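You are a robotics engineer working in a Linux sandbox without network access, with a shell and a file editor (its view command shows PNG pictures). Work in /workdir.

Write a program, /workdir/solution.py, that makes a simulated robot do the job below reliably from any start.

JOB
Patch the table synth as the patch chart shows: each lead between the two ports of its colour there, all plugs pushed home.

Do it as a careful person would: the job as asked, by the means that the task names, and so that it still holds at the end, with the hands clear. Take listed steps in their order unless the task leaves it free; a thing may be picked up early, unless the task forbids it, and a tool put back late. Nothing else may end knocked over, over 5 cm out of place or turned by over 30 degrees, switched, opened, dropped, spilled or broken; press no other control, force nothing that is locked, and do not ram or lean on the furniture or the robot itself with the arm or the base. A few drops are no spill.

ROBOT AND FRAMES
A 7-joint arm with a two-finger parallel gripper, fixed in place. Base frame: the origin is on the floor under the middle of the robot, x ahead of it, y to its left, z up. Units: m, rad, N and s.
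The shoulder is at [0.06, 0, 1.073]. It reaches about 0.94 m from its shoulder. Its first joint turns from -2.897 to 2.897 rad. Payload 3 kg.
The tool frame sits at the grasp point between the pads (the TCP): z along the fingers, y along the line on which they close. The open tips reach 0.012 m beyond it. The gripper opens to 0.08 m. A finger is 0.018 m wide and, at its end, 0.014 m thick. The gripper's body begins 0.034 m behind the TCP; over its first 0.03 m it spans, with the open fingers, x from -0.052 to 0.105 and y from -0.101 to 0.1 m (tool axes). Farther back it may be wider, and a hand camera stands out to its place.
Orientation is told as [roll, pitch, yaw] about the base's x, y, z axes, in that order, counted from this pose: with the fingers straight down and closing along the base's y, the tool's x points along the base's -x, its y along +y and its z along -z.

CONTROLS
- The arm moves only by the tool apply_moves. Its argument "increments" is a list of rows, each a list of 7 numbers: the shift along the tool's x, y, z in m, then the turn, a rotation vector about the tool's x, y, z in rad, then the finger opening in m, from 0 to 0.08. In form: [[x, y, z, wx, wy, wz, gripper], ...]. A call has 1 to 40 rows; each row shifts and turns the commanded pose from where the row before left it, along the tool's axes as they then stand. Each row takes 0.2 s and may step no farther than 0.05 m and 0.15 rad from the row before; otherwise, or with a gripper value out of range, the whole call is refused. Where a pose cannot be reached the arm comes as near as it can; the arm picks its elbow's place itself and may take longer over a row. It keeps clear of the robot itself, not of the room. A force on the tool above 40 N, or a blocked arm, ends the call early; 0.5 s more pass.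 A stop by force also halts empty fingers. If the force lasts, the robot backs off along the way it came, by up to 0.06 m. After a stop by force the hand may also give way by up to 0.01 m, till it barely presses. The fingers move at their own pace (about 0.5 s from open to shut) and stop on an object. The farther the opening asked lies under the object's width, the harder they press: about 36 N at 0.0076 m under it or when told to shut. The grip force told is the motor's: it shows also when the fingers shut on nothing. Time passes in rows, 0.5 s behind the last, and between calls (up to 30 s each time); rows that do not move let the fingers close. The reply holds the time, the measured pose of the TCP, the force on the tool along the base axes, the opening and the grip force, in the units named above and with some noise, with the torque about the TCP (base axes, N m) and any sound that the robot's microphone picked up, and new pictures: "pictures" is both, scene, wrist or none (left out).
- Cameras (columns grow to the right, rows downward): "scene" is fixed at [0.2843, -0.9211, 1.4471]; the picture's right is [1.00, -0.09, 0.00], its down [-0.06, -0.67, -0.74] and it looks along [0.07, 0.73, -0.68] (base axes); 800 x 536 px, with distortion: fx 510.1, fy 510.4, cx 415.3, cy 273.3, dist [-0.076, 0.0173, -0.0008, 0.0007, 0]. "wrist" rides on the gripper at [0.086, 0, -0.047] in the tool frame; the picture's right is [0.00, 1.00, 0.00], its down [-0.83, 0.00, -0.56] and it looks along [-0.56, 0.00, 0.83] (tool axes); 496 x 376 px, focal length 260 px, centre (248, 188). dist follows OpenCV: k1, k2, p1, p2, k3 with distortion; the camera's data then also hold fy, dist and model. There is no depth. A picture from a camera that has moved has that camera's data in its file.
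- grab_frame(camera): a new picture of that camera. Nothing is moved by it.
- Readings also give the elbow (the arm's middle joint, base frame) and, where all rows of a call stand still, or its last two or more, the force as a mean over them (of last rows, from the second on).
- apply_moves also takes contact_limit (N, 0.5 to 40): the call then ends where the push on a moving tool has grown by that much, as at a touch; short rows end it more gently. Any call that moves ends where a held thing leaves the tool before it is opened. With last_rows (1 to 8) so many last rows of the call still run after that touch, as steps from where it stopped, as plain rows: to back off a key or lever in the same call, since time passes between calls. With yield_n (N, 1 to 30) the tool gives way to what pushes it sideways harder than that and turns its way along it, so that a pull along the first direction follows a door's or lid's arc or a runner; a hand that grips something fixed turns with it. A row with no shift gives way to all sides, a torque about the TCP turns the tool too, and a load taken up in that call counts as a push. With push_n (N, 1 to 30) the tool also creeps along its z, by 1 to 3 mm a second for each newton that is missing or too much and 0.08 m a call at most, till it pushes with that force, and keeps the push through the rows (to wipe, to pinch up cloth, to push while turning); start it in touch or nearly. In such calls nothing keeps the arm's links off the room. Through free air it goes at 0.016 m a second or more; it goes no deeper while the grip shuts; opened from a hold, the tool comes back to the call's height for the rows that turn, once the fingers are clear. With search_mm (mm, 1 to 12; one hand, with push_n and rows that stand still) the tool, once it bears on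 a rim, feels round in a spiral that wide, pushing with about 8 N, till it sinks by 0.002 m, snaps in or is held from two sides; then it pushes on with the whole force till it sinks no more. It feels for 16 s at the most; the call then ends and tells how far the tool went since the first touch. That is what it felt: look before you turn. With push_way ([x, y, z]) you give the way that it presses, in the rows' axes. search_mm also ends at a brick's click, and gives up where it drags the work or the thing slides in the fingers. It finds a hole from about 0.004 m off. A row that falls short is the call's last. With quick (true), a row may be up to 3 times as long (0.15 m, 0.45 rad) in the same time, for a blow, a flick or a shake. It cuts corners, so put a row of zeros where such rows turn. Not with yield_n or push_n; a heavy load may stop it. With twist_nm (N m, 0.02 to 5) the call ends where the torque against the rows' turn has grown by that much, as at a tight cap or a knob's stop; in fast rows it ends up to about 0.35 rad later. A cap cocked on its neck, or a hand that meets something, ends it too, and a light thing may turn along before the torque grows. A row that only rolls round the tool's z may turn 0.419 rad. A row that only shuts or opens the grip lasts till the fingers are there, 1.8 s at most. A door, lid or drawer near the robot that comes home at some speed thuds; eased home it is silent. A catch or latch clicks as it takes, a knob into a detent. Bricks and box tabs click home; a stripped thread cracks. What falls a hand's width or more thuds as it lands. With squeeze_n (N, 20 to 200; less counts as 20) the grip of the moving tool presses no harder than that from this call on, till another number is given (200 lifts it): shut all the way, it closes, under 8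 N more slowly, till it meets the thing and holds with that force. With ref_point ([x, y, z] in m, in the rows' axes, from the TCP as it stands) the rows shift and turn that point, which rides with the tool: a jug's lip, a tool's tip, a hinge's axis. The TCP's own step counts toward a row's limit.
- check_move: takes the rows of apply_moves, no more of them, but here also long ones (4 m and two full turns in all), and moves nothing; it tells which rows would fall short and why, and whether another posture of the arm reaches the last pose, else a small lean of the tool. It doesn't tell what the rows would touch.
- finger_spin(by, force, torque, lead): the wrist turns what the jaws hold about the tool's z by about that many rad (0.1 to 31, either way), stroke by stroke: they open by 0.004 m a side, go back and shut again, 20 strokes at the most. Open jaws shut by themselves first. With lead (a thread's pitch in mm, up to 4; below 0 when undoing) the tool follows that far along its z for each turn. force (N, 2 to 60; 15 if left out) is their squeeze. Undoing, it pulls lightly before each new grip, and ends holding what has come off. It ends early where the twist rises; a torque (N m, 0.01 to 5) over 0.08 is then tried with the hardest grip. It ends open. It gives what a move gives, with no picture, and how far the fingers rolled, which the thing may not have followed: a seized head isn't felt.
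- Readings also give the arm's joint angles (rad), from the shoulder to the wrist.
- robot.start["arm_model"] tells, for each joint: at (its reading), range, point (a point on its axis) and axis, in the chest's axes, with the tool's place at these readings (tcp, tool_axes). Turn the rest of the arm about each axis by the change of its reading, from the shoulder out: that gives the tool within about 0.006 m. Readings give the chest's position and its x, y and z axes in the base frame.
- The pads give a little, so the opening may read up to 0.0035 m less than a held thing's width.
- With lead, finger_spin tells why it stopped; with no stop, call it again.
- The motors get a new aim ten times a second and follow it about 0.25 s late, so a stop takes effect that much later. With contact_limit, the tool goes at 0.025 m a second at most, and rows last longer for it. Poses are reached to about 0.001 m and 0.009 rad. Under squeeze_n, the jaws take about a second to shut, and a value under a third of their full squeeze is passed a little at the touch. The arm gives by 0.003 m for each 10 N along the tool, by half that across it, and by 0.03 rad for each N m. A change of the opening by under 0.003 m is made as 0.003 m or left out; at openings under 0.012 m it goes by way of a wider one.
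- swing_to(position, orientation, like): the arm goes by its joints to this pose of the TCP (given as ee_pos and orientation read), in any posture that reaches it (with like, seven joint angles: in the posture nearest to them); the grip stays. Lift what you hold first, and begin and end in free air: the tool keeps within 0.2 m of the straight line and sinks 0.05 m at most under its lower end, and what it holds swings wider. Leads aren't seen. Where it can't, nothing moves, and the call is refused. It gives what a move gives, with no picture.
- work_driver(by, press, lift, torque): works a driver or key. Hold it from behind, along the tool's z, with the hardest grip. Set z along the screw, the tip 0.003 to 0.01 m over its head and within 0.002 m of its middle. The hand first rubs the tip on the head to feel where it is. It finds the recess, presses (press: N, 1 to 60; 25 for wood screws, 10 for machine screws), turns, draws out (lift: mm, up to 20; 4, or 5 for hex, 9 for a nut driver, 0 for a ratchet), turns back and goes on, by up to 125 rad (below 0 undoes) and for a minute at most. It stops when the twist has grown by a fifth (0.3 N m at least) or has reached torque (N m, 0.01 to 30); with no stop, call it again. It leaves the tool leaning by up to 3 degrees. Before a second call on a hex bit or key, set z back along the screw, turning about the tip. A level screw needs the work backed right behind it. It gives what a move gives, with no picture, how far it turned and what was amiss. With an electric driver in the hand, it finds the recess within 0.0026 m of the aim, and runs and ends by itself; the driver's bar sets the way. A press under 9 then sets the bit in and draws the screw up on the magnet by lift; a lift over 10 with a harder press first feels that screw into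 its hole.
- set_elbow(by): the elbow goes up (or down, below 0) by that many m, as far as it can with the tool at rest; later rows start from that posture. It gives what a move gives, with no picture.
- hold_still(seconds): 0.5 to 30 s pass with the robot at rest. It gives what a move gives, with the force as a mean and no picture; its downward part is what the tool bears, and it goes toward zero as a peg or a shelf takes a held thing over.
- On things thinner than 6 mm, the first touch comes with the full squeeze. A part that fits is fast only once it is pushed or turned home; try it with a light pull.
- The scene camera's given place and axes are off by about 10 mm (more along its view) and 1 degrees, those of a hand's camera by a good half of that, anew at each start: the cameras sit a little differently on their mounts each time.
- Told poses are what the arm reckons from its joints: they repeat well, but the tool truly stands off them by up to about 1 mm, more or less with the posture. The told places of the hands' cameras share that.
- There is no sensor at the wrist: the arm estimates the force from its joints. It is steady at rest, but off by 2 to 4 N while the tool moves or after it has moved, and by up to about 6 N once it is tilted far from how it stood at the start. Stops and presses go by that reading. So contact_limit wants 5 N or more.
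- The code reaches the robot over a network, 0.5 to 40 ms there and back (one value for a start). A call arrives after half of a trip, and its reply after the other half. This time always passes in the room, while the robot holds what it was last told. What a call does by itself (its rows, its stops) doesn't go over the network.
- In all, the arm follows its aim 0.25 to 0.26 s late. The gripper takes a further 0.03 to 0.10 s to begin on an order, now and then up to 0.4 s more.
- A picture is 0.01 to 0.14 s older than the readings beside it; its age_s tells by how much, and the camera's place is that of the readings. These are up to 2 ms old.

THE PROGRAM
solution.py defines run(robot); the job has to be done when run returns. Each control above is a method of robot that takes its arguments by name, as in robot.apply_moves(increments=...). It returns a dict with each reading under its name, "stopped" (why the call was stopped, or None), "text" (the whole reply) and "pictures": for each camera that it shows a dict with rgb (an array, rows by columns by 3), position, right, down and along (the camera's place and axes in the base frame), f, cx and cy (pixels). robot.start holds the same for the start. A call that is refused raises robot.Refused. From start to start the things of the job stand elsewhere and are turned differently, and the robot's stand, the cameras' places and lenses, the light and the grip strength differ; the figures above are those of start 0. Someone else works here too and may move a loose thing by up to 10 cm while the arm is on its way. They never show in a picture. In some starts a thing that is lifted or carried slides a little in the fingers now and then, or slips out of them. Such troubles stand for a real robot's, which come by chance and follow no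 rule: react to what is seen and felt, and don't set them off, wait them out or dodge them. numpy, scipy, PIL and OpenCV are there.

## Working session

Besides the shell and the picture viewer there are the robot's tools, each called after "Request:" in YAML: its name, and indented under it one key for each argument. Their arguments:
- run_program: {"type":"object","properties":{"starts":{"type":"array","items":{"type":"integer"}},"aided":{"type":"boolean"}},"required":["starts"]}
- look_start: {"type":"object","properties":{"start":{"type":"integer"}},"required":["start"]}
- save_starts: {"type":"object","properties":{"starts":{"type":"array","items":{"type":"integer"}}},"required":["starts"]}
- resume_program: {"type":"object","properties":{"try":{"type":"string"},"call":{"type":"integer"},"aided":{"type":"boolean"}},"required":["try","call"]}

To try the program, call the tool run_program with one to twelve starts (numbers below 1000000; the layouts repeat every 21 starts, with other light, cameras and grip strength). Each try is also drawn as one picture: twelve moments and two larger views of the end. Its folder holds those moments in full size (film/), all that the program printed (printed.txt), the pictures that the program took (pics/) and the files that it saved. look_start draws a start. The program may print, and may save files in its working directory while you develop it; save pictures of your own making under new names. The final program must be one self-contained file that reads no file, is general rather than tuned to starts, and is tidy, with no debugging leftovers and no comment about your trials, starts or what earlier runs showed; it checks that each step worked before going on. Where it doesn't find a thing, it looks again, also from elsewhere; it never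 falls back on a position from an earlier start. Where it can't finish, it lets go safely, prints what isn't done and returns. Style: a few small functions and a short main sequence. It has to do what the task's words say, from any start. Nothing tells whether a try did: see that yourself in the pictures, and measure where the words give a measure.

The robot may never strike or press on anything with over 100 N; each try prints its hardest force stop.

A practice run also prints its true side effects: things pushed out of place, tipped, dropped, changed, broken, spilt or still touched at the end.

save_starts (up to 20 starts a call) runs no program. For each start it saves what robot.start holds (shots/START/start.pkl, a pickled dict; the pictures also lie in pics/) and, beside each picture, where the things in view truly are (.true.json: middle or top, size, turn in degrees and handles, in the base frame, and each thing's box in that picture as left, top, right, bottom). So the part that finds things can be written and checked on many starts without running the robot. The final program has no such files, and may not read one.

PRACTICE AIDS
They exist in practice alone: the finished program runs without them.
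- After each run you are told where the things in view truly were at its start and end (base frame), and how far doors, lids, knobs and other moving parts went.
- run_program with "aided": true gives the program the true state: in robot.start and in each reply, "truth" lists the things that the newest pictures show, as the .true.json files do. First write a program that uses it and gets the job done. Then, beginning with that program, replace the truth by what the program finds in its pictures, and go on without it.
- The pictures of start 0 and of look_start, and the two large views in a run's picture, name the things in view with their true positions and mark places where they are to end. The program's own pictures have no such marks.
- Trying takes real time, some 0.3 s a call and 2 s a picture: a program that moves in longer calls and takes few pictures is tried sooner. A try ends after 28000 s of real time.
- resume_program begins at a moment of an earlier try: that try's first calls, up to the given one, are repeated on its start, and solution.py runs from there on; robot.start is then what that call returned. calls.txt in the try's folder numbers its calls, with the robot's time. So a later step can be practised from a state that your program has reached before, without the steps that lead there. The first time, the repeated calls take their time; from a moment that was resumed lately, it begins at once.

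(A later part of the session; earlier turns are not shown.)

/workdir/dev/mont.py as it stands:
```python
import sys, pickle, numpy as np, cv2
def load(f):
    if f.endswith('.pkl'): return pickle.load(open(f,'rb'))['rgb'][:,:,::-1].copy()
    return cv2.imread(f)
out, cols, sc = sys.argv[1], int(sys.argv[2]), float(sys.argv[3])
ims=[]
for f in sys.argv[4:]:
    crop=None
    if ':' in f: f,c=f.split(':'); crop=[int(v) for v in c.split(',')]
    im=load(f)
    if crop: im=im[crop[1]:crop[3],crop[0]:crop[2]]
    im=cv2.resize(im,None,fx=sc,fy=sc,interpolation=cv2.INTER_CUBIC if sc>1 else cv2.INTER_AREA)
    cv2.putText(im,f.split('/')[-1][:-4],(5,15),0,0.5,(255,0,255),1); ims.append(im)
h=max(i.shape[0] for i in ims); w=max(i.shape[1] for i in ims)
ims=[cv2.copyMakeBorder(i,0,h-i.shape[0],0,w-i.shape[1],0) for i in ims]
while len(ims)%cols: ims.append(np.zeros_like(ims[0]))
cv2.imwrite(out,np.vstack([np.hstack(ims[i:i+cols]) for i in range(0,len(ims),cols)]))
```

Request:
run_program:
  starts: [210,213,217,220,222,223,224,225,228,229,230,216]
  aided: false

```text
start 210: the program ran to its end; ended at 1633 s after 678 calls; force stops 0; side effects: none; picture: runs/036_start210/film.png
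truly, at the start (base frame, m): red lead middle [0.458, 0.152, 0.733]; red plug middle [0.461, 0.03, 0.737], turned 19.0 degrees; red plug middle [0.497, 0.036, 0.737], turned 24.0 degrees; yellow lead middle [0.321, -0.586, 0.733]; yellow plug middle [0.312, -0.464, 0.737], turned 168.0 degrees; yellow plug middle [0.348, -0.466, 0.737], turned 45.0 degrees; orange lead middle [0.313, 0.221, 0.733]; orange plug middle [0.305, 0.098, 0.737], turned 174.0 degrees; orange plug middle [0.341, 0.101, 0.737], turned 150.0 degrees; purple lead middle [0.566, -0.544, 0.733]; purple plug middle [0.506, -0.437, 0.737], turned -167.0 degrees; purple plug middle [0.539, -0.424, 0.737], turned 70.0 degrees; blue lead middle [0.575, 0.206, 0.733]; blue plug middle [0.575, 0.083, 0.737], turned 25.0 degrees; blue plug middle [0.61, 0.088, 0.737], turned 175.0 degrees; green lead middle [0.414, 0.228, 0.735]
truly, at the end (base frame, m): red lead middle [0.498, -0.056, 0.809]; red plug middle [0.467, -0.079, 0.781], turned -146.0 degrees; red plug middle [0.47, -0.127, 0.781], turned -94.0 degrees; yellow lead middle [0.439, -0.089, 0.817]; yellow plug middle [0.473, -0.174, 0.781], turned 154.0 degrees; yellow plug middle [0.422, -0.13, 0.781], turned 94.0 degrees; orange lead middle [0.462, -0.152, 0.807]; orange plug middle [0.476, -0.222, 0.781], turned 159.0 degrees; orange plug middle [0.374, -0.133, 0.781], turned -116.0 degrees; purple lead middle [0.38, -0.191, 0.811]; purple plug middle [0.419, -0.082, 0.781], turned -98.0 degrees; purple plug middle [0.431, -0.273, 0.781], turned -99.0 degrees; blue lead middle [0.438, -0.277, 0.814]; blue plug middle [0.479, -0.27, 0.781], turned 90.0 degrees; blue plug middle [0.425, -0.178, 0.781], turned 135.0 degrees; green lead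 middle [0.441, -0.322, 0.813]

start 213: the program ran to its end; ended at 1697 s after 683 calls; force stops 3, the hardest at 41 N; side effects: none; picture: runs/036_start213/film.png
truly, at the start (base frame, m): red lead middle [0.485, 0.147, 0.733]; red plug middle [0.464, 0.026, 0.737], turned 15.0 degrees; red plug middle [0.5, 0.025, 0.737], turned 13.0 degrees; yellow lead middle [0.39, -0.546, 0.733]; yellow plug middle [0.331, -0.442, 0.737], turned 114.0 degrees; yellow plug middle [0.362, -0.424, 0.737], turned 31.0 degrees; orange lead middle [0.321, 0.148, 0.733]; orange plug middle [0.309, 0.026, 0.737], turned 172.0 degrees; orange plug middle [0.345, 0.027, 0.737], turned 141.0 degrees; purple lead middle [0.485, -0.613, 0.733]; purple plug middle [0.477, -0.491, 0.737], turned 164.0 degrees; purple plug middle [0.513, -0.494, 0.737], turned 58.0 degrees; blue lead middle [0.607, 0.07, 0.733]; blue plug middle [0.55, -0.039, 0.737], turned -2.0 degrees; blue plug middle [0.584, -0.051, 0.737], turned 148.0 degrees; green lead middle [0.374, 0.144, 0.733]
truly, at the end (base frame, m): red lead middle [0.381, -0.066, 0.801]; red plug middle [0.421, -0.135, 0.781], turned -91.0 degrees; red plug middle [0.42, -0.087, 0.781], turned -29.0 degrees; yellow lead middle [0.438, -0.116, 0.815]; yellow plug middle [0.373, -0.136, 0.781], turned 45.0 degrees; yellow plug middle [0.422, -0.183, 0.781], turned 66.0 degrees; orange lead middle [0.357, -0.225, 0.817]; orange plug middle [0.325, -0.137, 0.782], turned 82.0 degrees; orange plug middle [0.423, -0.231, 0.781], turned 81.0 degrees; purple lead middle [0.422, -0.181, 0.814]; purple plug middle [0.372, -0.088, 0.781], turned 45.0 degrees; purple plug middle [0.376, -0.28, 0.781], turned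 42.0 degrees; blue lead middle [0.387, -0.282, 0.821]; blue plug middle [0.374, -0.184, 0.781], turned 46.0 degrees; blue plug middle [0.424, -0.279, 0.781], turned 79.0 degrees; green lead middle [0.366, -0.322, 0.809]

start 217: the program ran to its end; ended at 1655 s after 666 calls; force stops 0; side effects: none; picture: runs/036_start217/film.png
truly, at the start (base frame, m): red lead middle [0.273, 0.454, 0.733]; red plug middle [0.359, 0.367, 0.737], turned 69.0 degrees; red plug middle [0.381, 0.396, 0.737], turned 68.0 degrees; yellow lead middle [0.678, -0.168, 0.733]; yellow plug middle [0.601, -0.072, 0.737], turned -158.0 degrees; yellow plug middle [0.632, -0.054, 0.737], turned 79.0 degrees; orange lead middle [0.168, 0.397, 0.733]; orange plug middle [0.222, 0.287, 0.737], turned -156.0 degrees; orange plug middle [0.252, 0.308, 0.737], turned -180.0 degrees; purple lead middle [0.79, -0.065, 0.734]; purple plug middle [0.726, 0.04, 0.737], turned -157.0 degrees; purple plug middle [0.758, 0.054, 0.737], turned -157.0 degrees; blue lead middle [0.303, 0.535, 0.733]; blue plug middle [0.392, 0.45, 0.737], turned 71.0 degrees; blue plug middle [0.413, 0.48, 0.737], turned -139.0 degrees; green lead middle [0.227, 0.416, 0.733]
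truly, at the end (base frame, m): red lead middle [0.43, 0.27, 0.8]; red plug middle [0.496, 0.264, 0.781], turned -33.0 degrees; red plug middle [0.468, 0.303, 0.781], turned -17.0 degrees; yellow lead middle [0.456, 0.285, 0.824]; yellow plug middle [0.523, 0.225, 0.781], turned 168.0 degrees; yellow plug middle [0.456, 0.237, 0.782], turned 112.0 degrees; orange lead middle [0.518, 0.217, 0.809]; orange plug middle [0.417, 0.209, 0.781], turned -73.0 degrees; orange plug middle [0.551, 0.186, 0.781], turned 140.0 degrees; purple lead middle [0.507, 0.238, 0.823]; purple plug middle [0.54, 0.119, 0.781], turned -139.0 degrees; purple plug middle [0.429, 0.276, 0.781], turned 92.0 degrees; blue lead middle [0.515, 0.224, 0.809]; blue plug middle [0.484, 0.197, 0.782], turned -68.0 degrees; blue plug middle [0.579, 0.147, 0.781], turned -32.0 degrees; green lead middle [0.563, 0.082, 0.803]

start 220: the program ran to its end; ended at 1618 s after 678 calls; force stops 0; side effects: none; picture: runs/036_start220/film.png
truly, at the start (base frame, m): red lead middle [0.282, 0.461, 0.733]; red plug middle [0.359, 0.366, 0.737], turned 63.0 degrees; red plug middle [0.383, 0.392, 0.737], turned 62.0 degrees; yellow lead middle [0.729, -0.166, 0.733]; yellow plug middle [0.633, -0.09, 0.737], turned -144.0 degrees; yellow plug middle [0.659, -0.066, 0.737], turned 91.0 degrees; orange lead middle [0.185, 0.356, 0.733]; orange plug middle [0.251, 0.253, 0.737], turned -149.0 degrees; orange plug middle [0.278, 0.277, 0.737], turned -174.0 degrees; purple lead middle [0.869, 0.038, 0.733]; purple plug middle [0.766, 0.105, 0.737], turned -139.0 degrees; purple plug middle [0.79, 0.132, 0.737], turned 98.0 degrees; blue lead middle [0.448, 0.59, 0.733]; blue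 plug middle [0.46, 0.467, 0.737], turned 31.0 degrees; blue plug middle [0.495, 0.476, 0.737], turned -179.0 degrees; green lead middle [0.229, 0.417, 0.733]
truly, at the end (base frame, m): red lead middle [0.435, 0.325, 0.802]; red plug middle [0.482, 0.263, 0.781], turned -45.0 degrees; red plug middle [0.444, 0.292, 0.781], turned 17.0 degrees; yellow lead middle [0.476, 0.286, 0.819]; yellow plug middle [0.453, 0.225, 0.781], turned 138.0 degrees; yellow plug middle [0.52, 0.235, 0.781], turned 132.0 degrees; orange lead middle [0.498, 0.238, 0.804]; orange plug middle [0.559, 0.206, 0.781], turned -133.0 degrees; orange plug middle [0.424, 0.186, 0.782], turned -72.0 degrees; purple lead middle [0.479, 0.16, 0.814]; purple plug middle [0.569, 0.139, 0.781], turned -60.0 degrees; purple plug middle [0.415, 0.254, 0.781], turned -101.0 degrees; blue lead middle [0.51, 0.237, 0.821]; blue plug middle [0.492, 0.196, 0.781], turned -37.0 degrees; blue plug middle [0.597, 0.177, 0.781], turned -11.0 degrees; green lead middle [0.624, 0.152, 0.811]

start 222: the program ran to its end; ended at 1620 s after 660 calls; force stops 1, the hardest at 40 N; side effects: none; picture: runs/036_start222/film.png
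truly, at the start (base frame, m): red lead middle [0.575, 0.493, 0.733]; red plug middle [0.561, 0.371, 0.737], turned 18.0 degrees; red plug middle [0.597, 0.372, 0.737], turned 16.0 degrees; yellow lead middle [0.42, -0.279, 0.733]; yellow plug middle [0.402, -0.157, 0.737], turned 172.0 degrees; yellow plug middle [0.437, -0.157, 0.737], turned 49.0 degrees; orange lead middle [0.45, 0.506, 0.733]; orange plug middle [0.406, 0.392, 0.737], turned 154.0 degrees; orange plug middle [0.441, 0.383, 0.737], turned 134.0 degrees; purple lead middle [0.61, -0.272, 0.733]; purple plug middle [0.6, -0.149, 0.737], turned 168.0 degrees; purple plug middle [0.636, -0.151, 0.737], turned 46.0 degrees; blue lead middle [0.7, 0.479, 0.733]; blue plug middle [0.697, 0.357, 0.737], turned 23.0 degrees; blue plug middle [0.732, 0.361, 0.737], turned 174.0 degrees; green lead middle [0.505, 0.484, 0.733]
truly, at the end (base frame, m): red lead middle [0.541, 0.239, 0.807]; red plug middle [0.584, 0.18, 0.782], turned -84.0 degrees; red plug middle [0.592, 0.227, 0.781], turned -74.0 degrees; yellow lead middle [0.573, 0.222, 0.829]; yellow plug middle [0.576, 0.133, 0.781], turned 128.0 degrees; yellow plug middle [0.537, 0.188, 0.781], turned 75.0 degrees; orange lead middle [0.521, 0.165, 0.813]; orange plug middle [0.49, 0.196, 0.781], turned -115.0 degrees; orange plug middle [0.568, 0.085, 0.782], turned 97.0 degrees; purple lead middle [0.575, 0.133, 0.807]; purple plug middle [0.545, 0.235, 0.781], turned -30.0 degrees; purple plug middle [0.513, 0.046, 0.781], turned -68.0 degrees; blue lead middle [0.555, 0.037, 0.832]; blue plug middle [0.561, 0.038, 0.781], turned 113.0 degrees; blue plug middle [0.529, 0.141, 0.781], turned 156.0 degrees; green lead middle [0.507, 0.003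, 0.807]

start 223: the program ran to its end; ended at 2078 s after 855 calls; force stops 0; side effects: none; picture: runs/036_start223/film.png
truly, at the start (base frame, m): red lead middle [0.476, 0.241, 0.735]; red plug middle [0.467, 0.12, 0.737], turned -178.0 degrees; red plug middle [0.501, 0.119, 0.737], turned -172.0 degrees; yellow lead middle [0.399, -0.491, 0.733]; yellow plug middle [0.322, -0.403, 0.737], turned 69.0 degrees; yellow plug middle [0.348, -0.374, 0.737], turned 45.0 degrees; orange lead middle [0.337, 0.275, 0.733]; orange plug middle [0.311, 0.155, 0.737], turned 165.0 degrees; orange plug middle [0.347, 0.152, 0.737], turned 141.0 degrees; purple lead middle [0.505, -0.516, 0.733]; purple plug middle [0.48, -0.395, 0.737], turned 175.0 degrees; purple plug middle [0.516, -0.393, 0.737], turned 52.0 degrees; blue lead middle [0.521, 0.231, 0.738]; blue plug middle [0.603, 0.138, 0.737], turned 38.0 degrees; blue plug middle [0.627, 0.184, 0.737], turned 71.0 degrees; green lead middle [0.406, 0.233, 0.733]
truly, at the end (base frame, m): red lead middle [0.456, 0.025, 0.804]; red plug middle [0.415, 0.005, 0.781], turned -129.0 degrees; red plug middle [0.423, -0.042, 0.781], turned -95.0 degrees; yellow lead middle [0.407, -0.004, 0.837]; yellow plug middle [0.43, -0.09, 0.781], turned 143.0 degrees; yellow plug middle [0.375, -0.05, 0.781], turned 85.0 degrees; orange lead middle [0.358, -0.137, 0.823]; orange plug middle [0.328, -0.058, 0.781], turned 140.0 degrees; orange plug middle [0.438, -0.137, 0.781], turned 107.0 degrees; purple lead middle [0.362, -0.123, 0.809]; purple plug middle [0.398, -0.192, 0.781], turned -81.0 degrees; purple plug middle [0.368, -0.003, 0.781], turned -129.0 degrees; blue lead middle [0.453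, -0.105, 0.819]; blue plug middle [0.446, -0.184, 0.781], turned 111.0 degrees; blue plug middle [0.383, -0.098, 0.781], turned 73.0 degrees; green lead middle [0.406, -0.233, 0.812]

start 224: the program ran to its end; ended at 1649 s after 683 calls; force stops 1, the hardest at 40 N; side effects: none; picture: runs/036_start224/film.png
truly, at the start (base frame, m): red lead middle [0.479, 0.152, 0.733]; red plug middle [0.458, 0.032, 0.737], turned 15.0 degrees; red plug middle [0.494, 0.03, 0.737], turned 13.0 degrees; yellow lead middle [0.376, -0.62, 0.733]; yellow plug middle [0.333, -0.505, 0.737], turned -179.0 degrees; yellow plug middle [0.368, -0.497, 0.737], turned 55.0 degrees; orange lead middle [0.282, 0.151, 0.733]; orange plug middle [0.302, 0.03, 0.737], turned -164.0 degrees; orange plug middle [0.337, 0.042, 0.737], turned -165.0 degrees; purple lead middle [0.54, -0.561, 0.736]; purple plug middle [0.533, -0.438, 0.737], turned -175.0 degrees; purple plug middle [0.571, -0.447, 0.737], turned 162.0 degrees; blue lead middle [0.565, 0.134, 0.733]; blue plug middle [0.534, 0.015, 0.737], turned 10.0 degrees; blue plug middle [0.569, 0.011, 0.737], turned 160.0 degrees; green lead middle [0.422, 0.134, 0.733]
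truly, at the end (base frame, m): red lead middle [0.459, -0.066, 0.81]; red plug middle [0.476, -0.134, 0.781], turned -70.0 degrees; red plug middle [0.475, -0.086, 0.781], turned -63.0 degrees; yellow lead middle [0.463, -0.097, 0.822]; yellow plug middle [0.478, -0.182, 0.781], turned 153.0 degrees; yellow plug middle [0.428, -0.136, 0.781], turned 79.0 degrees; orange lead middle [0.465, -0.16, 0.804]; orange plug middle [0.479, -0.23, 0.781], turned -98.0 degrees; orange plug middle [0.38, -0.138, 0.781], turned -134.0 degrees; purple lead middle [0.411, -0.214, 0.82]; purple plug middle [0.433, -0.28, 0.781], turned 106.0 degrees; purple plug middle [0.427, -0.088, 0.781], turned -152.0 degrees; blue lead middle [0.466, -0.172, 0.829]; blue plug middle [0.43, -0.184, 0.781], turned -82.0 degrees; blue plug middle [0.481, -0.278, 0.781], turned -63.0 degrees; green lead middle [0.449, -0.33, 0.808]

start 225: the program ran to its end; ended at 2197 s after 892 calls; force stops 3, the hardest at 40 N; side effects: none; picture: runs/036_start225/film.png
truly, at the start (base frame, m): red lead middle [0.47, 0.236, 0.733]; red plug middle [0.464, 0.113, 0.737], turned 21.0 degrees; red plug middle [0.499, 0.117, 0.737], turned 19.0 degrees; yellow lead middle [0.316, -0.537, 0.733]; yellow plug middle [0.326, -0.415, 0.737], turned 159.0 degrees; yellow plug middle [0.361, -0.423, 0.737], turned 36.0 degrees; orange lead middle [0.31, 0.24, 0.733]; orange plug middle [0.303, 0.118, 0.737], turned 174.0 degrees; orange plug middle [0.339, 0.121, 0.737], turned 150.0 degrees; purple lead middle [0.483, -0.483, 0.734]; purple plug middle [0.518, -0.365, 0.737], turned 155.0 degrees; purple plug middle [0.551, -0.38, 0.737], turned 155.0 degrees; blue lead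 middle [0.555, 0.233, 0.733]; blue plug middle [0.537, 0.112, 0.737], turned 12.0 degrees; blue plug middle [0.573, 0.112, 0.737], turned 170.0 degrees; green lead middle [0.405, 0.234, 0.733]
truly, at the end (base frame, m): red lead middle [0.432, 0.016, 0.806]; red plug middle [0.44, -0.055, 0.781], turned -88.0 degrees; red plug middle [0.45, -0.008, 0.781], turned -60.0 degrees; yellow lead middle [0.442, -0.016, 0.819]; yellow plug middle [0.431, -0.102, 0.781], turned 138.0 degrees; yellow plug middle [0.393, -0.046, 0.781], turned 71.0 degrees; orange lead middle [0.412, -0.047, 0.807]; orange plug middle [0.422, -0.149, 0.781], turned -112.0 degrees; orange plug middle [0.346, -0.036, 0.782], turned -130.0 degrees; purple lead middle [0.416, -0.061, 0.825]; purple plug middle [0.365, -0.186, 0.781], turned 156.0 degrees; purple plug middle [0.403, 0.002, 0.781], turned 37.0 degrees; blue lead middle [0.443, -0.13, 0.807]; blue plug middle [0.412, -0.196, 0.781], turned -91.0 degrees; blue plug middle [0.384, -0.093, 0.781], turned -123.0 degrees; green lead middle [0.32, -0.218, 0.841]

start 228: the program ran to its end; ended at 1616 s after 669 calls; force stops 0; side effects: none; picture: runs/036_start228/film.png
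truly, at the start (base frame, m): red lead middle [0.478, 0.199, 0.733]; red plug middle [0.465, 0.077, 0.737], turned 18.0 degrees; red plug middle [0.501, 0.078, 0.737], turned 17.0 degrees; yellow lead middle [0.367, -0.542, 0.733]; yellow plug middle [0.327, -0.426, 0.737], turned -178.0 degrees; yellow plug middle [0.362, -0.419, 0.737], turned 59.0 degrees; orange lead middle [0.298, 0.221, 0.733]; orange plug middle [0.305, 0.099, 0.737], turned -179.0 degrees; orange plug middle [0.34, 0.106, 0.737], turned 157.0 degrees; purple lead middle [0.51, -0.573, 0.733]; purple plug middle [0.512, -0.45, 0.737], turned 163.0 degrees; purple plug middle [0.547, -0.456, 0.737], turned 40.0 degrees; blue lead middle [0.604, 0.209, 0.733]; blue plug middle [0.586, 0.087, 0.737], turned 16.0 degrees; blue plug middle [0.621, 0.087, 0.737], turned 166.0 degrees; green lead middle [0.397, 0.185, 0.733]
truly, at the end (base frame, m): red lead middle [0.46, -0.04, 0.815]; red plug middle [0.435, -0.066, 0.781], turned -120.0 degrees; red plug middle [0.447, -0.113, 0.781], turned -102.0 degrees; yellow lead middle [0.422, -0.076, 0.838]; yellow plug middle [0.458, -0.159, 0.781], turned 148.0 degrees; yellow plug middle [0.4, -0.124, 0.781], turned 90.0 degrees; orange lead middle [0.441, -0.14, 0.801]; orange plug middle [0.469, -0.206, 0.781], turned -174.0 degrees; orange plug middle [0.353, -0.136, 0.781], turned -123.0 degrees; purple lead middle [0.377, -0.195, 0.803]; purple plug middle [0.388, -0.078, 0.781], turned -71.0 degrees; purple plug middle [0.434, -0.264, 0.782], turned -84.0 degrees; blue lead middle [0.458, -0.154, 0.834]; blue plug middle [0.411, -0.171, 0.781], turned -85.0 degrees; blue plug middle [0.481, -0.253, 0.781], turned -54.0 degrees; green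 lead middle [0.409, -0.296, 0.798]

start 229: the program ran to its end; ended at 1654 s after 684 calls; force stops 2, the hardest at 55 N; side effects: none; picture: runs/036_start229/film.png
truly, at the start (base frame, m): red lead middle [0.497, 0.189, 0.733]; red plug middle [0.469, 0.069, 0.737], turned 11.0 degrees; red plug middle [0.504, 0.066, 0.737], turned 9.0 degrees; yellow lead middle [0.33, -0.593, 0.733]; yellow plug middle [0.323, -0.47, 0.737], turned 167.0 degrees; yellow plug middle [0.358, -0.473, 0.737], turned 44.0 degrees; orange lead middle [0.339, 0.207, 0.733]; orange plug middle [0.321, 0.086, 0.737], turned 169.0 degrees; orange plug middle [0.357, 0.085, 0.737], turned 145.0 degrees; purple lead middle [0.515, -0.547, 0.733]; purple plug middle [0.481, -0.428, 0.737], turned 180.0 degrees; purple plug middle [0.517, -0.424, 0.737], turned 57.0 degrees; blue lead middle [0.576, 0.213, 0.733]; blue plug middle [0.55, 0.093, 0.737], turned 13.0 degrees; blue plug middle [0.586, 0.09, 0.737], turned 163.0 degrees; green lead middle [0.405, 0.184, 0.733]
truly, at the end (base frame, m): red lead middle [0.459, -0.062, 0.805]; red plug middle [0.498, -0.121, 0.781], turned -72.0 degrees; red plug middle [0.512, -0.075, 0.781], turned -65.0 degrees; yellow lead middle [0.518, -0.095, 0.825]; yellow plug middle [0.485, -0.167, 0.781], turned 75.0 degrees; yellow plug middle [0.452, -0.108, 0.781], turned 64.0 degrees; orange lead middle [0.475, -0.122, 0.805]; orange plug middle [0.406, -0.094, 0.781], turned -115.0 degrees; orange plug middle [0.472, -0.213, 0.781], turned -27.0 degrees; purple lead middle [0.485, -0.168, 0.829]; purple plug middle [0.465, -0.062, 0.781], turned -62.0 degrees; purple plug middle [0.412, -0.246, 0.782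], turned -80.0 degrees; blue lead middle [0.474, -0.156, 0.805]; blue plug middle [0.439, -0.154, 0.781], turned -100.0 degrees; blue plug middle [0.458, -0.259, 0.781], turned -68.0 degrees; green lead middle [0.452, -0.289, 0.829]

start 230: the program ran to its end; ended at 1660 s after 679 calls; force stops 0; side effects: none; picture: runs/036_start230/film.png
truly, at the start (base frame, m): red lead middle [0.116, 0.622, 0.733]; red plug middle [0.192, 0.526, 0.737], turned 62.0 degrees; red plug middle [0.216, 0.552, 0.737], turned 61.0 degrees; yellow lead middle [0.511, -0.05, 0.733]; yellow plug middle [0.448, 0.055, 0.737], turned 23.0 degrees; yellow plug middle [0.481, 0.069, 0.737], turned 23.0 degrees; orange lead middle [0.021, 0.516, 0.733]; orange plug middle [0.087, 0.413, 0.737], turned -149.0 degrees; orange plug middle [0.114, 0.437, 0.737], turned -173.0 degrees; purple lead middle [0.742, 0.185, 0.733]; purple plug middle [0.621, 0.207, 0.737], turned -116.0 degrees; purple plug middle [0.632, 0.241, 0.737], turned 121.0 degrees; blue lead middle [0.154, 0.675, 0.733]; blue plug middle [0.242, 0.59, 0.737], turned 71.0 degrees; blue plug middle [0.263, 0.619, 0.737], turned -139.0 degrees; green lead middle [0.085, 0.558, 0.733]
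truly, at the end (base frame, m): red lead middle [0.354, 0.458, 0.799]; red plug middle [0.315, 0.432, 0.781], turned -106.0 degrees; red plug middle [0.337, 0.39, 0.781], turned -69.0 degrees; yellow lead middle [0.298, 0.409, 0.809]; yellow plug middle [0.36, 0.347, 0.781], turned 160.0 degrees; yellow plug middle [0.294, 0.367, 0.781], turned 131.0 degrees; orange lead middle [0.328, 0.374, 0.813]; orange plug middle [0.381, 0.305, 0.781], turned -88.0 degrees; orange plug middle [0.252, 0.345, 0.781], turned -61.0 degrees; purple lead middle [0.348, 0.341, 0.805]; purple plug middle [0.272, 0.41, 0.781], turned -9.0 degrees; purple plug middle [0.361, 0.24, 0.781], turned -31.0 degrees; blue lead middle [0.393, 0.25, 0.82]; blue plug middle [0.404, 0.262, 0.781], turned 148.0 degrees; blue plug middle [0.317, 0.325, 0.781], turned -168.0 degrees; green lead middle [0.42, 0.251, 0.814]

start 216: the program ran to its end; ended at 1929 s after 786 calls; force stops 0; side effects: none; picture: runs/036_start216/film.png
truly, at the start (base frame, m): red lead middle [0.457, 0.108, 0.735]; red plug middle [0.468, -0.012, 0.737], turned -174.0 degrees; red plug middle [0.499, -0.009, 0.737], turned -167.0 degrees; yellow lead middle [0.318, -0.588, 0.733]; yellow plug middle [0.318, -0.465, 0.737], turned 164.0 degrees; yellow plug middle [0.354, -0.47, 0.737], turned 41.0 degrees; orange lead middle [0.365, 0.181, 0.734]; orange plug middle [0.309, 0.069, 0.737], turned 157.0 degrees; orange plug middle [0.344, 0.065, 0.737], turned 160.0 degrees; purple lead middle [0.456, -0.585, 0.734]; purple plug middle [0.501, -0.471, 0.737], turned 150.0 degrees; purple plug middle [0.533, -0.488, 0.737], turned 151.0 degrees; blue lead middle [0.544, 0.152, 0.733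]; blue plug middle [0.558, 0.03, 0.737], turned 32.0 degrees; blue plug middle [0.593, 0.04, 0.737], turned -178.0 degrees; green lead middle [0.403, 0.135, 0.735]
truly, at the end (base frame, m): red lead middle [0.544, -0.129, 0.838]; red plug middle [0.484, -0.169, 0.781], turned -78.0 degrees; red plug middle [0.486, -0.121, 0.781], turned 40.0 degrees; yellow lead middle [0.449, -0.257, 0.826]; yellow plug middle [0.436, -0.166, 0.781], turned -106.0 degrees; yellow plug middle [0.481, -0.217, 0.781], turned -86.0 degrees; orange lead middle [0.415, -0.267, 0.83]; orange plug middle [0.478, -0.265, 0.781], turned 78.0 degrees; orange plug middle [0.388, -0.164, 0.781], turned 97.0 degrees; purple lead middle [0.449, -0.219, 0.805]; purple plug middle [0.438, -0.118, 0.781], turned 61.0 degrees; purple plug middle [0.428, -0.31, 0.781], turned -75.0 degrees; blue lead middle [0.427, -0.312, 0.836]; blue plug middle [0.433, -0.214, 0.781], turned -51.0 degrees; blue plug middle [0.476, -0.313, 0.781], turned 70.0 degrees; green lead middle [0.483, -0.34, 0.809]
```

```bash
cd /workdir; tail -n 12 runs/036*/summary.txt; python3 dev/brief.py runs/036_start223 runs/036_start225 runs/036_start216 runs/036_start229| cut -c1-250; grep "passed its limit" runs/036*/log.txt | cut -c1-220; python3 dev/mont.py v/a.png 4 0.9 runs/036*/*end.pkl
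```

```text
==> runs/036_start210/summary.txt <==
All plugs are home.

==> runs/036_start213/summary.txt <==
All plugs are home.

==> runs/036_start216/summary.txt <==
red there is no room for the fingers
red there is no room for the fingers
All plugs are home.

==> runs/036_start217/summary.txt <==
All plugs are home.

==> runs/036_start220/summary.txt <==
All plugs are home.

==> runs/036_start222/summary.txt <==
All plugs are home.

==> runs/036_start223/summary.txt <==
green a plug does not stand in the fingers
orange a plug does not stand in the fingers
orange a plug is no longer where it was
All plugs are home.

==> runs/036_start224/summary.txt <==
All plugs are home.

==> runs/036_start225/summary.txt <==
white there is no room for the fingers
green no plug lies free
white there is no room for the fingers
green no plug lies free
All plugs are home.

==> runs/036_start228/summary.txt <==
All plugs are home.

==> runs/036_start229/summary.txt <==
All plugs are home.

==> runs/036_start230/summary.txt <==
All plugs are home.
== runs/036_start223

white c21 t50: SWING pic013 MT[4,2] tilt? pitch0.00 pP!
white c68 t181: pic020 MT[5,0] tilt? pitch0.00 pp!
purple c112 t278: pic027 MT[4,1] tilt? pitch-0.01 pP!
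purple c162 t395: pic034 MT[0,1] tilt? pitch-0.00 ppP!
green c206 t500: pic041 MT[3,1] tilt? pitch-0.03 ppP!
green c253 t623: SWING pic048 g(r-0.1 p0.00) MT[5,1] tilt? pitch0.06pppp prppp OUTr MT[5,1] !measure_tip: a plug does not stand in the fingers PUT SEARCH
green c350 t832: pic063 g(r0.0 p0.00) MT[5,1] tilt? pitch-0.01 pP!
orange c391 t933: pic070 MT[3,0] tilt? pitch-0.01 ppp!
orange c436 t1055: pic077 MT[1,2] REACH REACH !measure_tip: a plug does not stand in the fingers PUT tug tug SEARCH
orange c496 t1210: SWING pic089 !pick: a plug is no longer where it was PUT SEARCH
orange c524 t1282: pic100 g(r0.1 p0.00) MT[1,2] tilt? pitch-0.01 prpprPP!
red c576 t1404: SWING pic107 MT[1,0] tilt? pitch0.00 ppP!
red c629 t1532: pic114 MT[0,0] tilt? pitch-0.00 pp!
blue c667 t1620: pic121 MT[2,1] tilt? pitch0.01 pPP!
blue c715 t1737: pic128 g(r0.0 p0.17) MT[4,0] tilt? pitch0.02 prpP!
yellow c760 t1840: pic135 MT[1,1] tilt? pitch-0.00 pP!
yellow c804 t1958: pic142 g(r0.0 p0.00) MT[2,0] tilt? pitch0.00 ppPP!
All plugs are home.
== runs/036_start225

red c21 t52: SWING pic013 MT[1,0] tilt? pitch-0.09 ppP! STOP
red c73 t185: pic020 g(r0.0 p0.00) MT[0,0] tilt? pitch-0.01 pP!
blue c116 t282: pic027 MT[2,1] tilt? pitch-0.01 ppP!
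blue c166 t403: pic034 MT[4,0] tilt? pitch-0.00 pP!
orange c206 t516: pic041 STOP MT[1,2] tilt? pitch-0.02 ppp!
orange c255 t637: SWING pic048 g(r0.0 p0.00) MT[3,0] tilt? pitch-0.01 pPP!
yellow c300 t748: pic055 MT[1,1] tilt? pitch-0.02p pp!
yellow c345 t864: pic062 MT[2,0] tilt? pitch-0.00 pP!
purple c386 t972: pic069 MT[0,1] tilt? pitch-0.03 pP STOPrP!
purple c430 t1097: pic076 MT[4,1] tilt? pitch0.01 p!
white c472 t1198: pic083 !best_grasp: there is no room for the fingers PUT SEARCH
green c498 t1265: !best_grasp: there is no room for the fingers SEARCH !locate: no plug lies free PUT SEARCH
white c538 t1362: pic113 !best_grasp: there is no room for the fingers PUT SEARCH TOW g(r0.0 p0.00) PUT PUT SEARCH
green c609 t1521: !best_grasp: there is no room for the fingers SEARCH !locate: no plug lies free PUT SEARCH TOW g(r0.0 p0.00) PUT PUT SEARCH
white c691 t1716: pic163 g(r0.1 p0.35) MT[4,2] tilt? pitch-0.04 prprP p!
white c748 t1852: SWING pic170 g(r0.0 p0.00) MT[5,0] tilt? pitch-0.05 pP!
green c793 t1960: pic177 MT[5,1] tilt? pitch0.00 pP!
green c838 t2080: pic184 MT[3,1] tilt? pitch-0.01 prprPP!
All plugs are home.
== runs/036_start216

red c25 t59: SWING pic015 !best_grasp: there is no room for the fingers PUT SEARCH
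purple c53 t143: pic026 MT[4,1] tilt? pitch0.02 pPP!
purple c101 t265: pic033 MT[0,1] tilt? pitch0.02 pPP!
white c146 t373: pic040 g(r0.1 p0.00) MT[4,2] tilt? pitch0.01 ppP!
white c195 t499: pic047 MT[5,0] tilt? pitch0.01 pP!
green c237 t598: SWING pic054 MT[3,1] tilt? pitch0.02 pPP!
green c284 t723: pic061 MT[5,1] tilt? pitch0.00 ppP!
blue c330 t827: SWING pic068 MT[4,0] tilt? pitch-0.01 pPPPr!
blue c382 t965: pic075 MT[2,1] tilt? pitch-0.01 pPP!
orange c428 t1068: pic082 THUD MT[3,0] tilt? pitch-0.01 pp!
orange c475 t1196: SWING pic089 MT[1,2] tilt? pitch0.02 pP!
yellow c522 t1305: pic096 MT[2,0] tilt? pitch0.01 pPPr!
yellow c568 t1425: SWING pic103 g(r0.0 p0.00) MT[1,1] tilt? pitch0.01 pprp!
red c618 t1543: pic110 !best_grasp: there is no room for the fingers PUT SEARCH TOW g(r0.0 p0.00) PUT PUT SEARCH
red c689 t1701: SWING pic131 MT[1,0] tilt? pitch0.00 pP!
red c734 t1822: pic138 MT[0,0] tilt? pitch-0.01 ppP!
All plugs are home.
== runs/036_start229

red c21 t51: pic013 MT[1,0] tilt? pitch-0.00 p!
red c65 t176: pic020 g(r0.0 p0.00) MT[0,0] tilt? pitch0.01 pP!
blue c108 t275: pic027 MT[2,1] tilt? pitch-0.02 pPP! STOP
blue c155 t392: pic034 g(r0.0 p0.00) MT[4,0] tilt? pitch0.00 pp!
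orange c199 t497: SWING pic041 g(r0.1 p0.35) MT[1,2] tilt? pitch-0.02 prpr pP!
orange c256 t638: pic048 g(r0.0 p-0.17) flip MT[3,0] tilt? pitch-0.00 pP!
yellow c297 t737: pic055 MT[2,0] tilt? pitch-0.02 pPP!
yellow c348 t864: SWING pic062 g(r-0.1 p0.00) MT[1,1] tilt? pitch0.02 pP!
white c390 t960: pic069 MT[4,2] tilt? pitch-0.02 ppP!
white c435 t1080: SWING pic076 MT[5,0] tilt? pitch0.00 prprP!
purple c488 t1194: pic083 MT[4,1] tilt? pitch-0.00 pP!
purple c534 t1306: SWING pic090 MT[0,1] tilt? pitch0.00 pprpPP!
green c584 t1422: pic097 MT[3,1] tilt? pitch0.00 pppP!
green c633 t1547: pic104 MT[5,1] tilt? pitch0.02 pP! STOP
All plugs are home.
runs/036_start213/log.txt:   249 {'push_n': 27.6, 'yield_n': 3} [0.326, -0.2748, 0.819] [-0.002, -0.027, -0.965] F [-2.1, 1.2, 2.8] 0.0129  stopped in row 4: the force on the tool passed its limit at 40 N (the readi
runs/036_start213/log.txt:   250 {'push_n': 28.0} [0.3271, -0.2754, 0.8023] [0.0, -0.04, -1.068] F [-1.7, 0.9, 3.6] 0.0132 snap stopped in row 18: the force on the tool passed its limit at 40 N (the read
runs/036_start213/log.txt:   571 {'push_n': 14.0, 'yield_n': 3} [0.3299, -0.1292, 0.8257] [-0.007, -0.019, -1.559] F [-2.1, 0.3, 3.8] 0.013  stopped in row 3: the force on the tool passed its limit at 41 N (the readi
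runs/036_start222/log.txt:   155 {'push_n': 29.0, 'yield_n': 3} [0.4642, 0.0618, 0.8071] [-0.007, -0.017, -1.283] F [-2.1, 0.8, 2.1] 0.013 snap stopped in row 4: the force on the tool passed its limit at 40 N (the readi
runs/036_start224/log.txt:   252 {'push_n': 29.0, 'yield_n': 3} [0.4311, -0.2263, 0.8067] [0.002, -0.011, -1.466] F [0.8, 0.9, 4.5] 0.0129 snap stopped in row 4: the force on the tool passed its limit at 40 N (the readi
runs/036_start225/log.txt:   69 {'push_n': 29.0, 'yield_n': 3} [0.4396, -0.0635, 0.8056] [-0.007, -0.103, 1.442] F [0.9, -0.3, 1.0] 0.0128 snap stopped in row 3: the force on the tool passed its limit at 40 N (the readi
runs/036_start225/log.txt:   221 {'contact_limit': 7} [0.3374, 0.1365, 0.745] [0.005, 0.349, 1.648] F [0.4, -0.1, -2.6] 0.0231  stopped in row 6: the force on the tool passed its limit at 40 N (the readi
runs/036_start225/log.txt:   424 {'push_n': 29.0, 'yield_n': 3} [0.3984, -0.0039, 0.8194] [0.0, -0.038, 0.768] F [-0.7, -0.7, -0.3] 0.0128  stopped in row 2: the force on the tool passed its limit at 40 N (the readi
runs/036_start229/log.txt:   151 {'push_n': 29.0, 'yield_n': 3} [0.4374, -0.1617, 0.8077] [0.0, -0.021, 1.299] F [-1.7, 1.2, 2.7] 0.0125 snap stopped in row 3: the force on the tool passed its limit at 50 N (the readi
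runs/036_start229/log.txt:   673 {'push_n': 29.0, 'yield_n': 3} [0.4008, -0.2855, 0.8074] [0.003, 0.009, -1.852] F [0.3, 0.2, 0.1] 0.0125 snap stopped in row 2: the force on the tool passed its limit at 55 N (the readi
```

View /workdir/v/a.png

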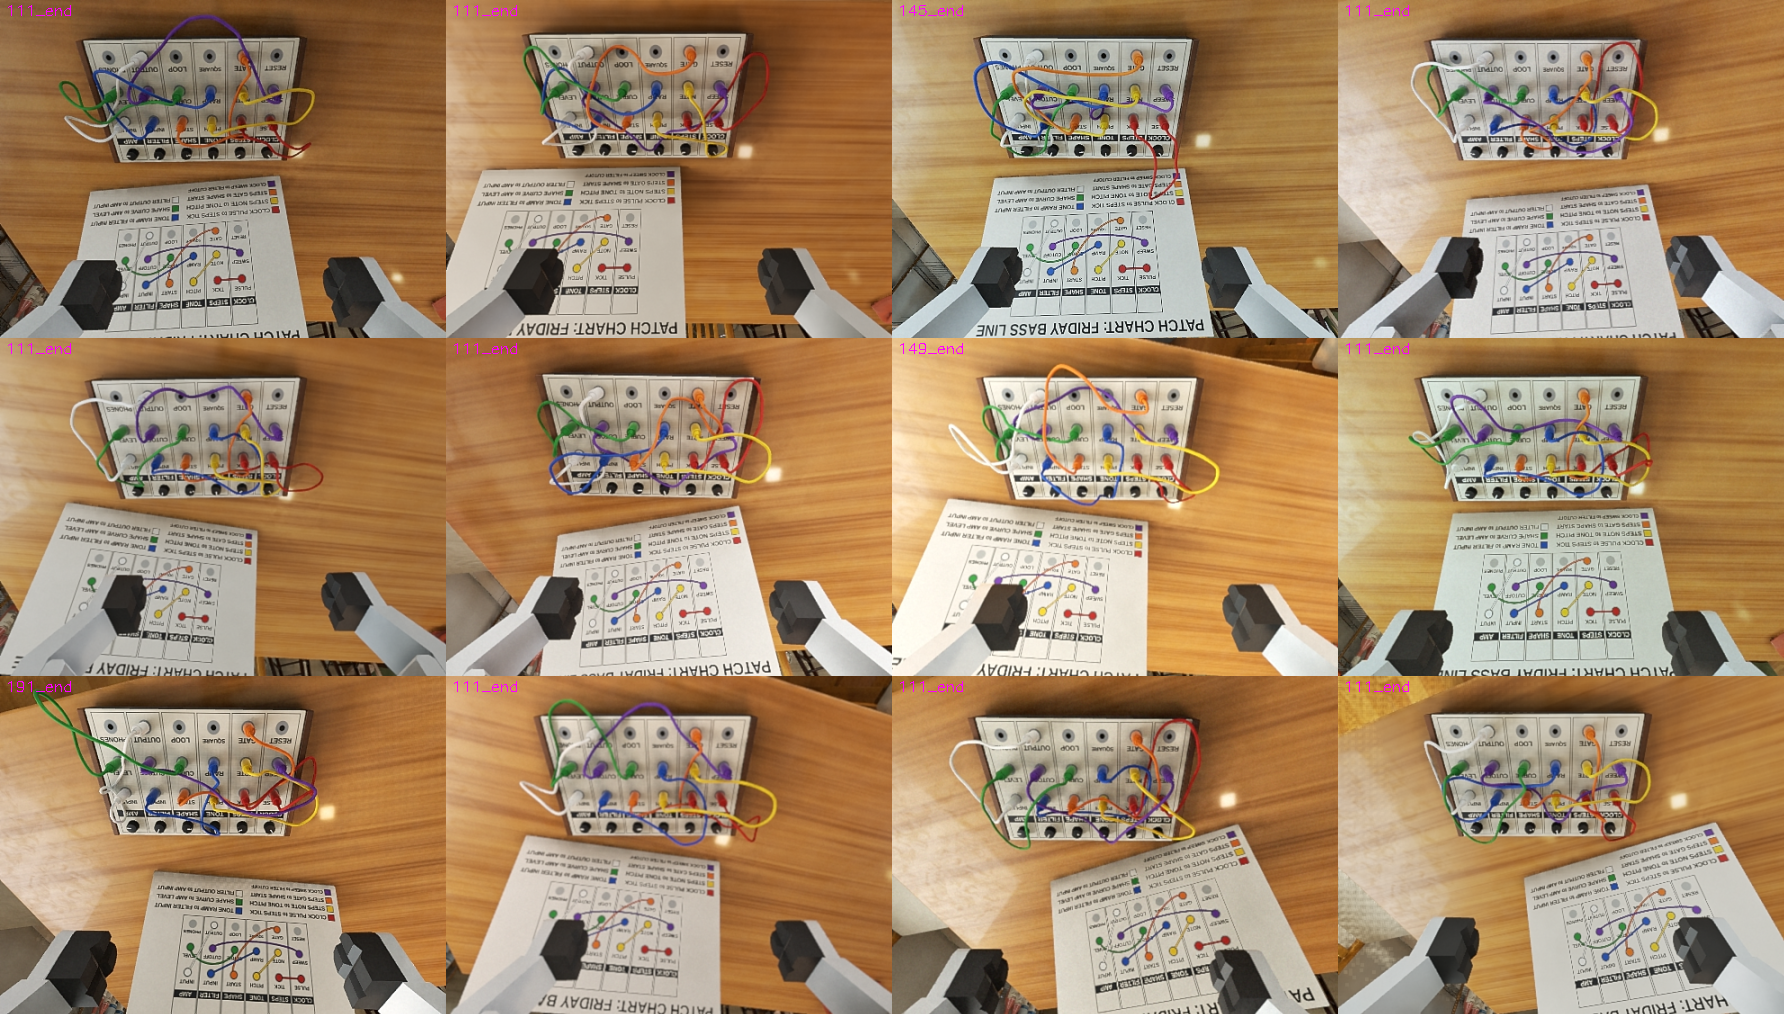

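```bash
cd /workdir && cat dev/show.sh; grep -n -B6 -A6 "^   221 " runs/036_start225/log.txt | cut -c1-220; echo ------; grep -n -B8 -A4 thud runs/036_start216/log.txt | cut -c1-220; echo -----; grep -c thud runs/03[56]*/log.txt | tr '\n' ' '; echo; awk '/call 436 /{f=1} f{print; n++} n>48{exit}' runs/036_start223/log.txt | cut -c1-230
```

```text
awk -v a="call $2 " -v n=$3 'index($0,"> patch_plug")&&index($0,a){f=1} f&&n-->0' runs/$1/log.txt | grep -v "^> best_grasp\|^> loose_plugs\|^< locate" | cut -c1-${4:-190}
207-  pic 042_pick
208-> loose_plugs [orange, [V, V]] call 215 t 528.7 q [-0.792, -0.065, 1.332, 2.876, -0.534, 0.497, -0.614]
209-< loose_plugs [[0.8974, [0.3382 0.1321 0.7359 4.794  0.    ]], [0.8870, [0.3017 0.129  0.7359 4.7838 0.    ]]] cpu 2.6
210-> best_grasp [<generator object plug_grasps at 0x7f35a08a4ca0>, [V, V], 0.0870] call 215 t 528.7 q [-0.792, -0.065, 1.332, 2.876, -0.534, 0.497, -0.614]
211-< best_grasp [[0.3379 0.1361 0.7447 0.     0.35   1.6525], 0.0230, [0.3382 0.1321 0.7359 4.794  0.    ], [[-0.003  -0.      0.0083], [0.9394 0.     0.3429]]] cpu 0.3
212-> take [[0.3379 0.1361 0.7447 0.     0.35   1.6525]] call 216 t 528.7 q [-0.792, -0.065, 1.332, 2.876, -0.534, 0.497, -0.614]
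213:   221 {'contact_limit': 7} [0.3374, 0.1365, 0.745] [0.005, 0.349, 1.648] F [0.4, -0.1, -2.6] 0.0231  stopped in row 6: the force on the tool passed its limit at 40 N (the readi
214-< pick [[-0.003  -0.      0.0083], [0.9394 0.     0.3429]] cpu 6.4
215-> stand_up [[-0.003  -0.      0.0083], [0.9394 0.     0.3429]] call 225 t 545.3 q [-0.583, 0.321, 0.99, 2.768, -1.133, 0.668, -0.176]
216-< stand_up [-0.0059  0.      0.0593] cpu 0.2
217-> lay_out [orange] call 233 t 572.9 q [-0.197, -0.086, 0.335, 2.894, 0.075, 0.328, -1.311]
218-  landing (1, 2) [0.5213 0.1347 0.7289]
219-< lay_out [1, 2] cpu 0.1
------
430-< best_grasp [[ 0.3299  0.0532  0.7447  0.      0.35   -0.1721], 0.0230, [0.3259 0.0538 0.7359 2.9694 0.    ], [[-0.003   0.      0.0083], [0.9394 0.     0.3429]]] cpu 0.3
431-> take [[ 0.3299  0.0532  0.7447  0.      0.35   -0.1721]] call 438 t 1086.6 q [0.147, -0.049, 0.012, 2.896, 0.204, 0.637, 0.164]
432-   441 {'contact_limit': 7} [0.33, 0.0533, 0.7446] [0.002, 0.353, -0.171] F [0.1, -0.1, 1.0] 0.0228  stopped in row 7: the force on the tool changed by as much as was asked; th
433-< pick [[-0.003   0.      0.0083], [0.9394 0.     0.3429]] cpu 6.2
434-> stand_up [[-0.003   0.      0.0083], [0.9394 0.     0.3429]] call 444 t 1100.0 q [0.138, 0.124, 0.031, 2.862, 0.239, 0.501, 0.113]
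435-< stand_up [-0.0059  0.      0.0593] cpu 0.2
436-> lay_out [orange] call 452 t 1128.4 q [0.433, -0.124, -0.733, 2.904, -0.236, 0.342, -1.6]
437-  landing (3, 0) [ 0.4502 -0.5079  0.7289]
438:   453 {'contact_limit': 12} [0.3965, 0.0216, 1.2787] [-0.005, 0.0, 1.526] F [-0.3, -0.8, -4.2] 0.0129 thud None
439-< lay_out [3, 0] cpu 0.1
440-> measure_tip [[3, 0], [-0.0059  0.      0.0593], -1.6880] call 456 t 1162.6 q [0.03, 0.14, -0.625, 2.368, 0.143, 0.67, 0.984]
441-  pic 084_measure_tip
442-   460 {'contact_limit': 6} [0.4668, -0.258, 0.8387] [0.003, -0.003, -1.688] F [0.2, 0.1, -1.0] 0.0129  stopped in row 5: the force on the tool changed by as much as was asked; th
-----
runs/035_start46/log.txt:0 runs/035_start47/log.txt:0 runs/035_start51/log.txt:0 runs/035_start64/log.txt:0 runs/035_start65/log.txt:0 runs/035_start69/log.txt:0 runs/035_start71/log.txt:0 runs/035_start74/log.txt:0 runs/035_start79/log.txt:0 runs/035_start80/log.txt:0 runs/036_start210/log.txt:0 runs/036_start213/log.txt:0 runs/036_start216/log.txt:1 runs/036_start217/log.txt:0 runs/036_start220/log.txt:0 runs/036_start222/log.txt:0 runs/036_start223/log.txt:0 runs/036_start224/log.txt:0 runs/036_start225/log.txt:0 runs/036_start228/log.txt:0 runs/036_start229/log.txt:0 runs/036_start230/log.txt:0 
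> patch_plug [orange] call 436 t 1054.8 q [-0.422, -0.401, 0.089, 2.601, 0.045, 0.946, 1.045]
> pick [orange] call 436 t 1054.8 q [-0.422, -0.401, 0.089, 2.601, 0.045, 0.946, 1.045]
> locate [orange] call 436 t 1054.8 q [-0.422, -0.401, 0.089, 2.601, 0.045, 0.946, 1.045]
  pic 075_locate
  pic 076_locate
> loose_plugs [orange, [V, V]] call 440 t 1064.3 q [-0.503, -0.063, -0.283, 2.592, -1.187, 0.356, -1.44]
< loose_plugs [[0.8414, [ 0.4714 -0.3885  0.7356  5.2351  0.    ]]] cpu 1.0
> best_grasp [<generator object plug_grasps at 0x7f40001a8e00>, [V, V], 0.1300] call 440 t 1064.3 q [-0.503, -0.063, -0.283, 2.592, -1.187, 0.356, -1.44]
< best_grasp [[ 0.4694 -0.3851  0.7445  0.      0.35    2.0935], 0.0230, [ 0.4714 -0.3885  0.7356  5.2351  0.    ], [[-0.003   0.      0.0083], [0.9394 0.     0.3429]]] cpu 0.2
< locate [[ 0.4694 -0.3851  0.7445  0.      0.35    2.0935], 0.0230, [ 0.4714 -0.3885  0.7356  5.2351  0.    ], [[-0.003   0.      0.0083], [0.9394 0.     0.3429]]] cpu 1.3
  pic 077_pick
  pic 078_pick
> loose_plugs [orange, [V, V]] call 445 t 1069.2 q [-0.482, 0.44, -0.274, 2.37, -0.183, 0.019, -2.623]
< loose_plugs [[0.7749, [ 0.4708 -0.3879  0.7356  5.2315  0.    ]]] cpu 0.7
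> best_grasp [<generator object plug_grasps at 0x7f40001a8e00>, [V, V], 0.0870] call 445 t 1069.2 q [-0.482, 0.44, -0.274, 2.37, -0.183, 0.019, -2.623]
< best_grasp [[ 0.4688 -0.3844  0.7445  0.      0.35    2.0899], 0.0230, [ 0.4708 -0.3879  0.7356  5.2315  0.    ], [[-0.003   0.      0.0083], [0.9394 0.     0.3429]]] cpu 0.3
> take [[ 0.4688 -0.3844  0.7445  0.      0.35    2.0899]] call 446 t 1069.2 q [-0.482, 0.44, -0.274, 2.37, -0.183, 0.019, -2.623]
< pick [[-0.003   0.      0.0083], [0.9394 0.     0.3429]] cpu 2.3
> stand_up [[-0.003   0.      0.0083], [0.9394 0.     0.3429]] call 453 t 1082.0 q [-0.506, 0.552, -0.255, 2.342, -0.215, -0.072, -2.578]
< stand_up [-0.0059  0.      0.0593] cpu 0.3
> measure_tip [[1, 2], [-0.0059  0.      0.0593], -1.4150] call 462 t 1112.9 q [-0.068, 0.319, -0.442, 2.34, 0.276, 0.527, 0.682]
  pic 079_measure_tip
  reach 465 apply_moves [0.62, -1.19, -1.091, 3.033, -1.058, 1.244, 1.927] out of reach, approached as far as the arm can: row 1 (row 1: the arm would meet the robot's body; short by 0.009 m and 0.0 rad)
  reach 466 apply_moves [0.618, -1.192, -1.091, 3.033, -1.058, 1.244, 1.927] out of reach, approached as far as the arm can: row 1 (row 1: the arm would meet the robot's body; short by 0.004 m and 0.0 rad)
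! measure_tip: a plug does not stand in the fingers
! patch_plug: a plug does not stand in the fingers
orange a plug does not stand in the fingers
> recover [orange] call 466 t 1131.3 q [0.618, -1.192, -1.091, 3.033, -1.058, 1.244, 1.927]
> put_down [orange] call 466 t 1131.3 q [0.618, -1.192, -1.091, 3.033, -1.058, 1.244, 1.927]
  landing (3, 0) [ 0.445  -0.3827  0.7286]
   475 {'contact_limit': 10, 'squeeze_n': 20} [0.4458, -0.3966, 0.7854] [-0.002, 0.501, 1.597] F [-0.5, -1.2, -2.3] 0.0132  stopped in row 3: the force on the tool changed by as much as was asked; th
   477 {'contact_limit': 10, 'squeeze_n': 20} [0.4461, -0.3946, 0.7832] [-0.002, 0.499, 1.597] F [2.7, -1.1, -3.0] 0.0132  stopped in row 3: the force on the tool changed by as much as was asked; th
> come_free [] call 480 t 1168.5 q [1.117, -1.417, -1.892, 2.257, -2.159, 1.36, -1.234]
> track_synth [] call 482 t 1180.3 q [1.063, -1.356, -1.314, 2.014, -1.267, 1.705, -1.618]
  pic 080_track_synth
> check_ports [] call 484 t 1184.7 q [1.162, -0.958, -1.227, 2.407, -0.806, 1.703, 0.29]
  pic 081_check_ports
  pic 082_check_ports
> find_leads [[red, orange, yellow, blue]] call 488 t 1189.1 q [0.958, -1.103, -1.21, 2.733, -0.983, 1.464, 0.386]
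  pic 083_find_leads
  pic 084_find_leads
> loose_plugs [red, [V, V]] call 492 t 1195.4 q [2.002, -0.829, -1.018, 2.613, -0.862, 1.709, -0.197]
< loose_plugs [[0.9639, [0.4671 0.1292 0.7356 4.7788 0.    ]], [0.9583, [0.4994 0.1284 0.7356 4.8675 0.    ]]] cpu 3.0
> loose_plugs [orange, [V, V]] call 492 t 1195.4 q [2.002, -0.829, -1.018, 2.613, -0.862, 1.709, -0.197]
< loose_plugs [[0.5134, [0.5906 0.0028 0.7742 2.4659 0.8751]]] cpu 0.7
> loose_plugs [yellow, [V, V]] call 492 t 1195.4 q [2.002, -0.829, -1.018, 2.613, -0.862, 1.709, -0.197]
< loose_plugs [] cpu 0.5
> loose_plugs [blue, [V, V]] call 492 t 1195.4 q [2.002, -0.829, -1.018, 2.613, -0.862, 1.709, -0.197]
< loose_plugs [[0.8420, [0.597  0.1462 0.7356 5.3915 0.    ]], [0.7948, [0.6172 0.1865 0.7356 5.9644 0.    ]]] cpu 1.2
```

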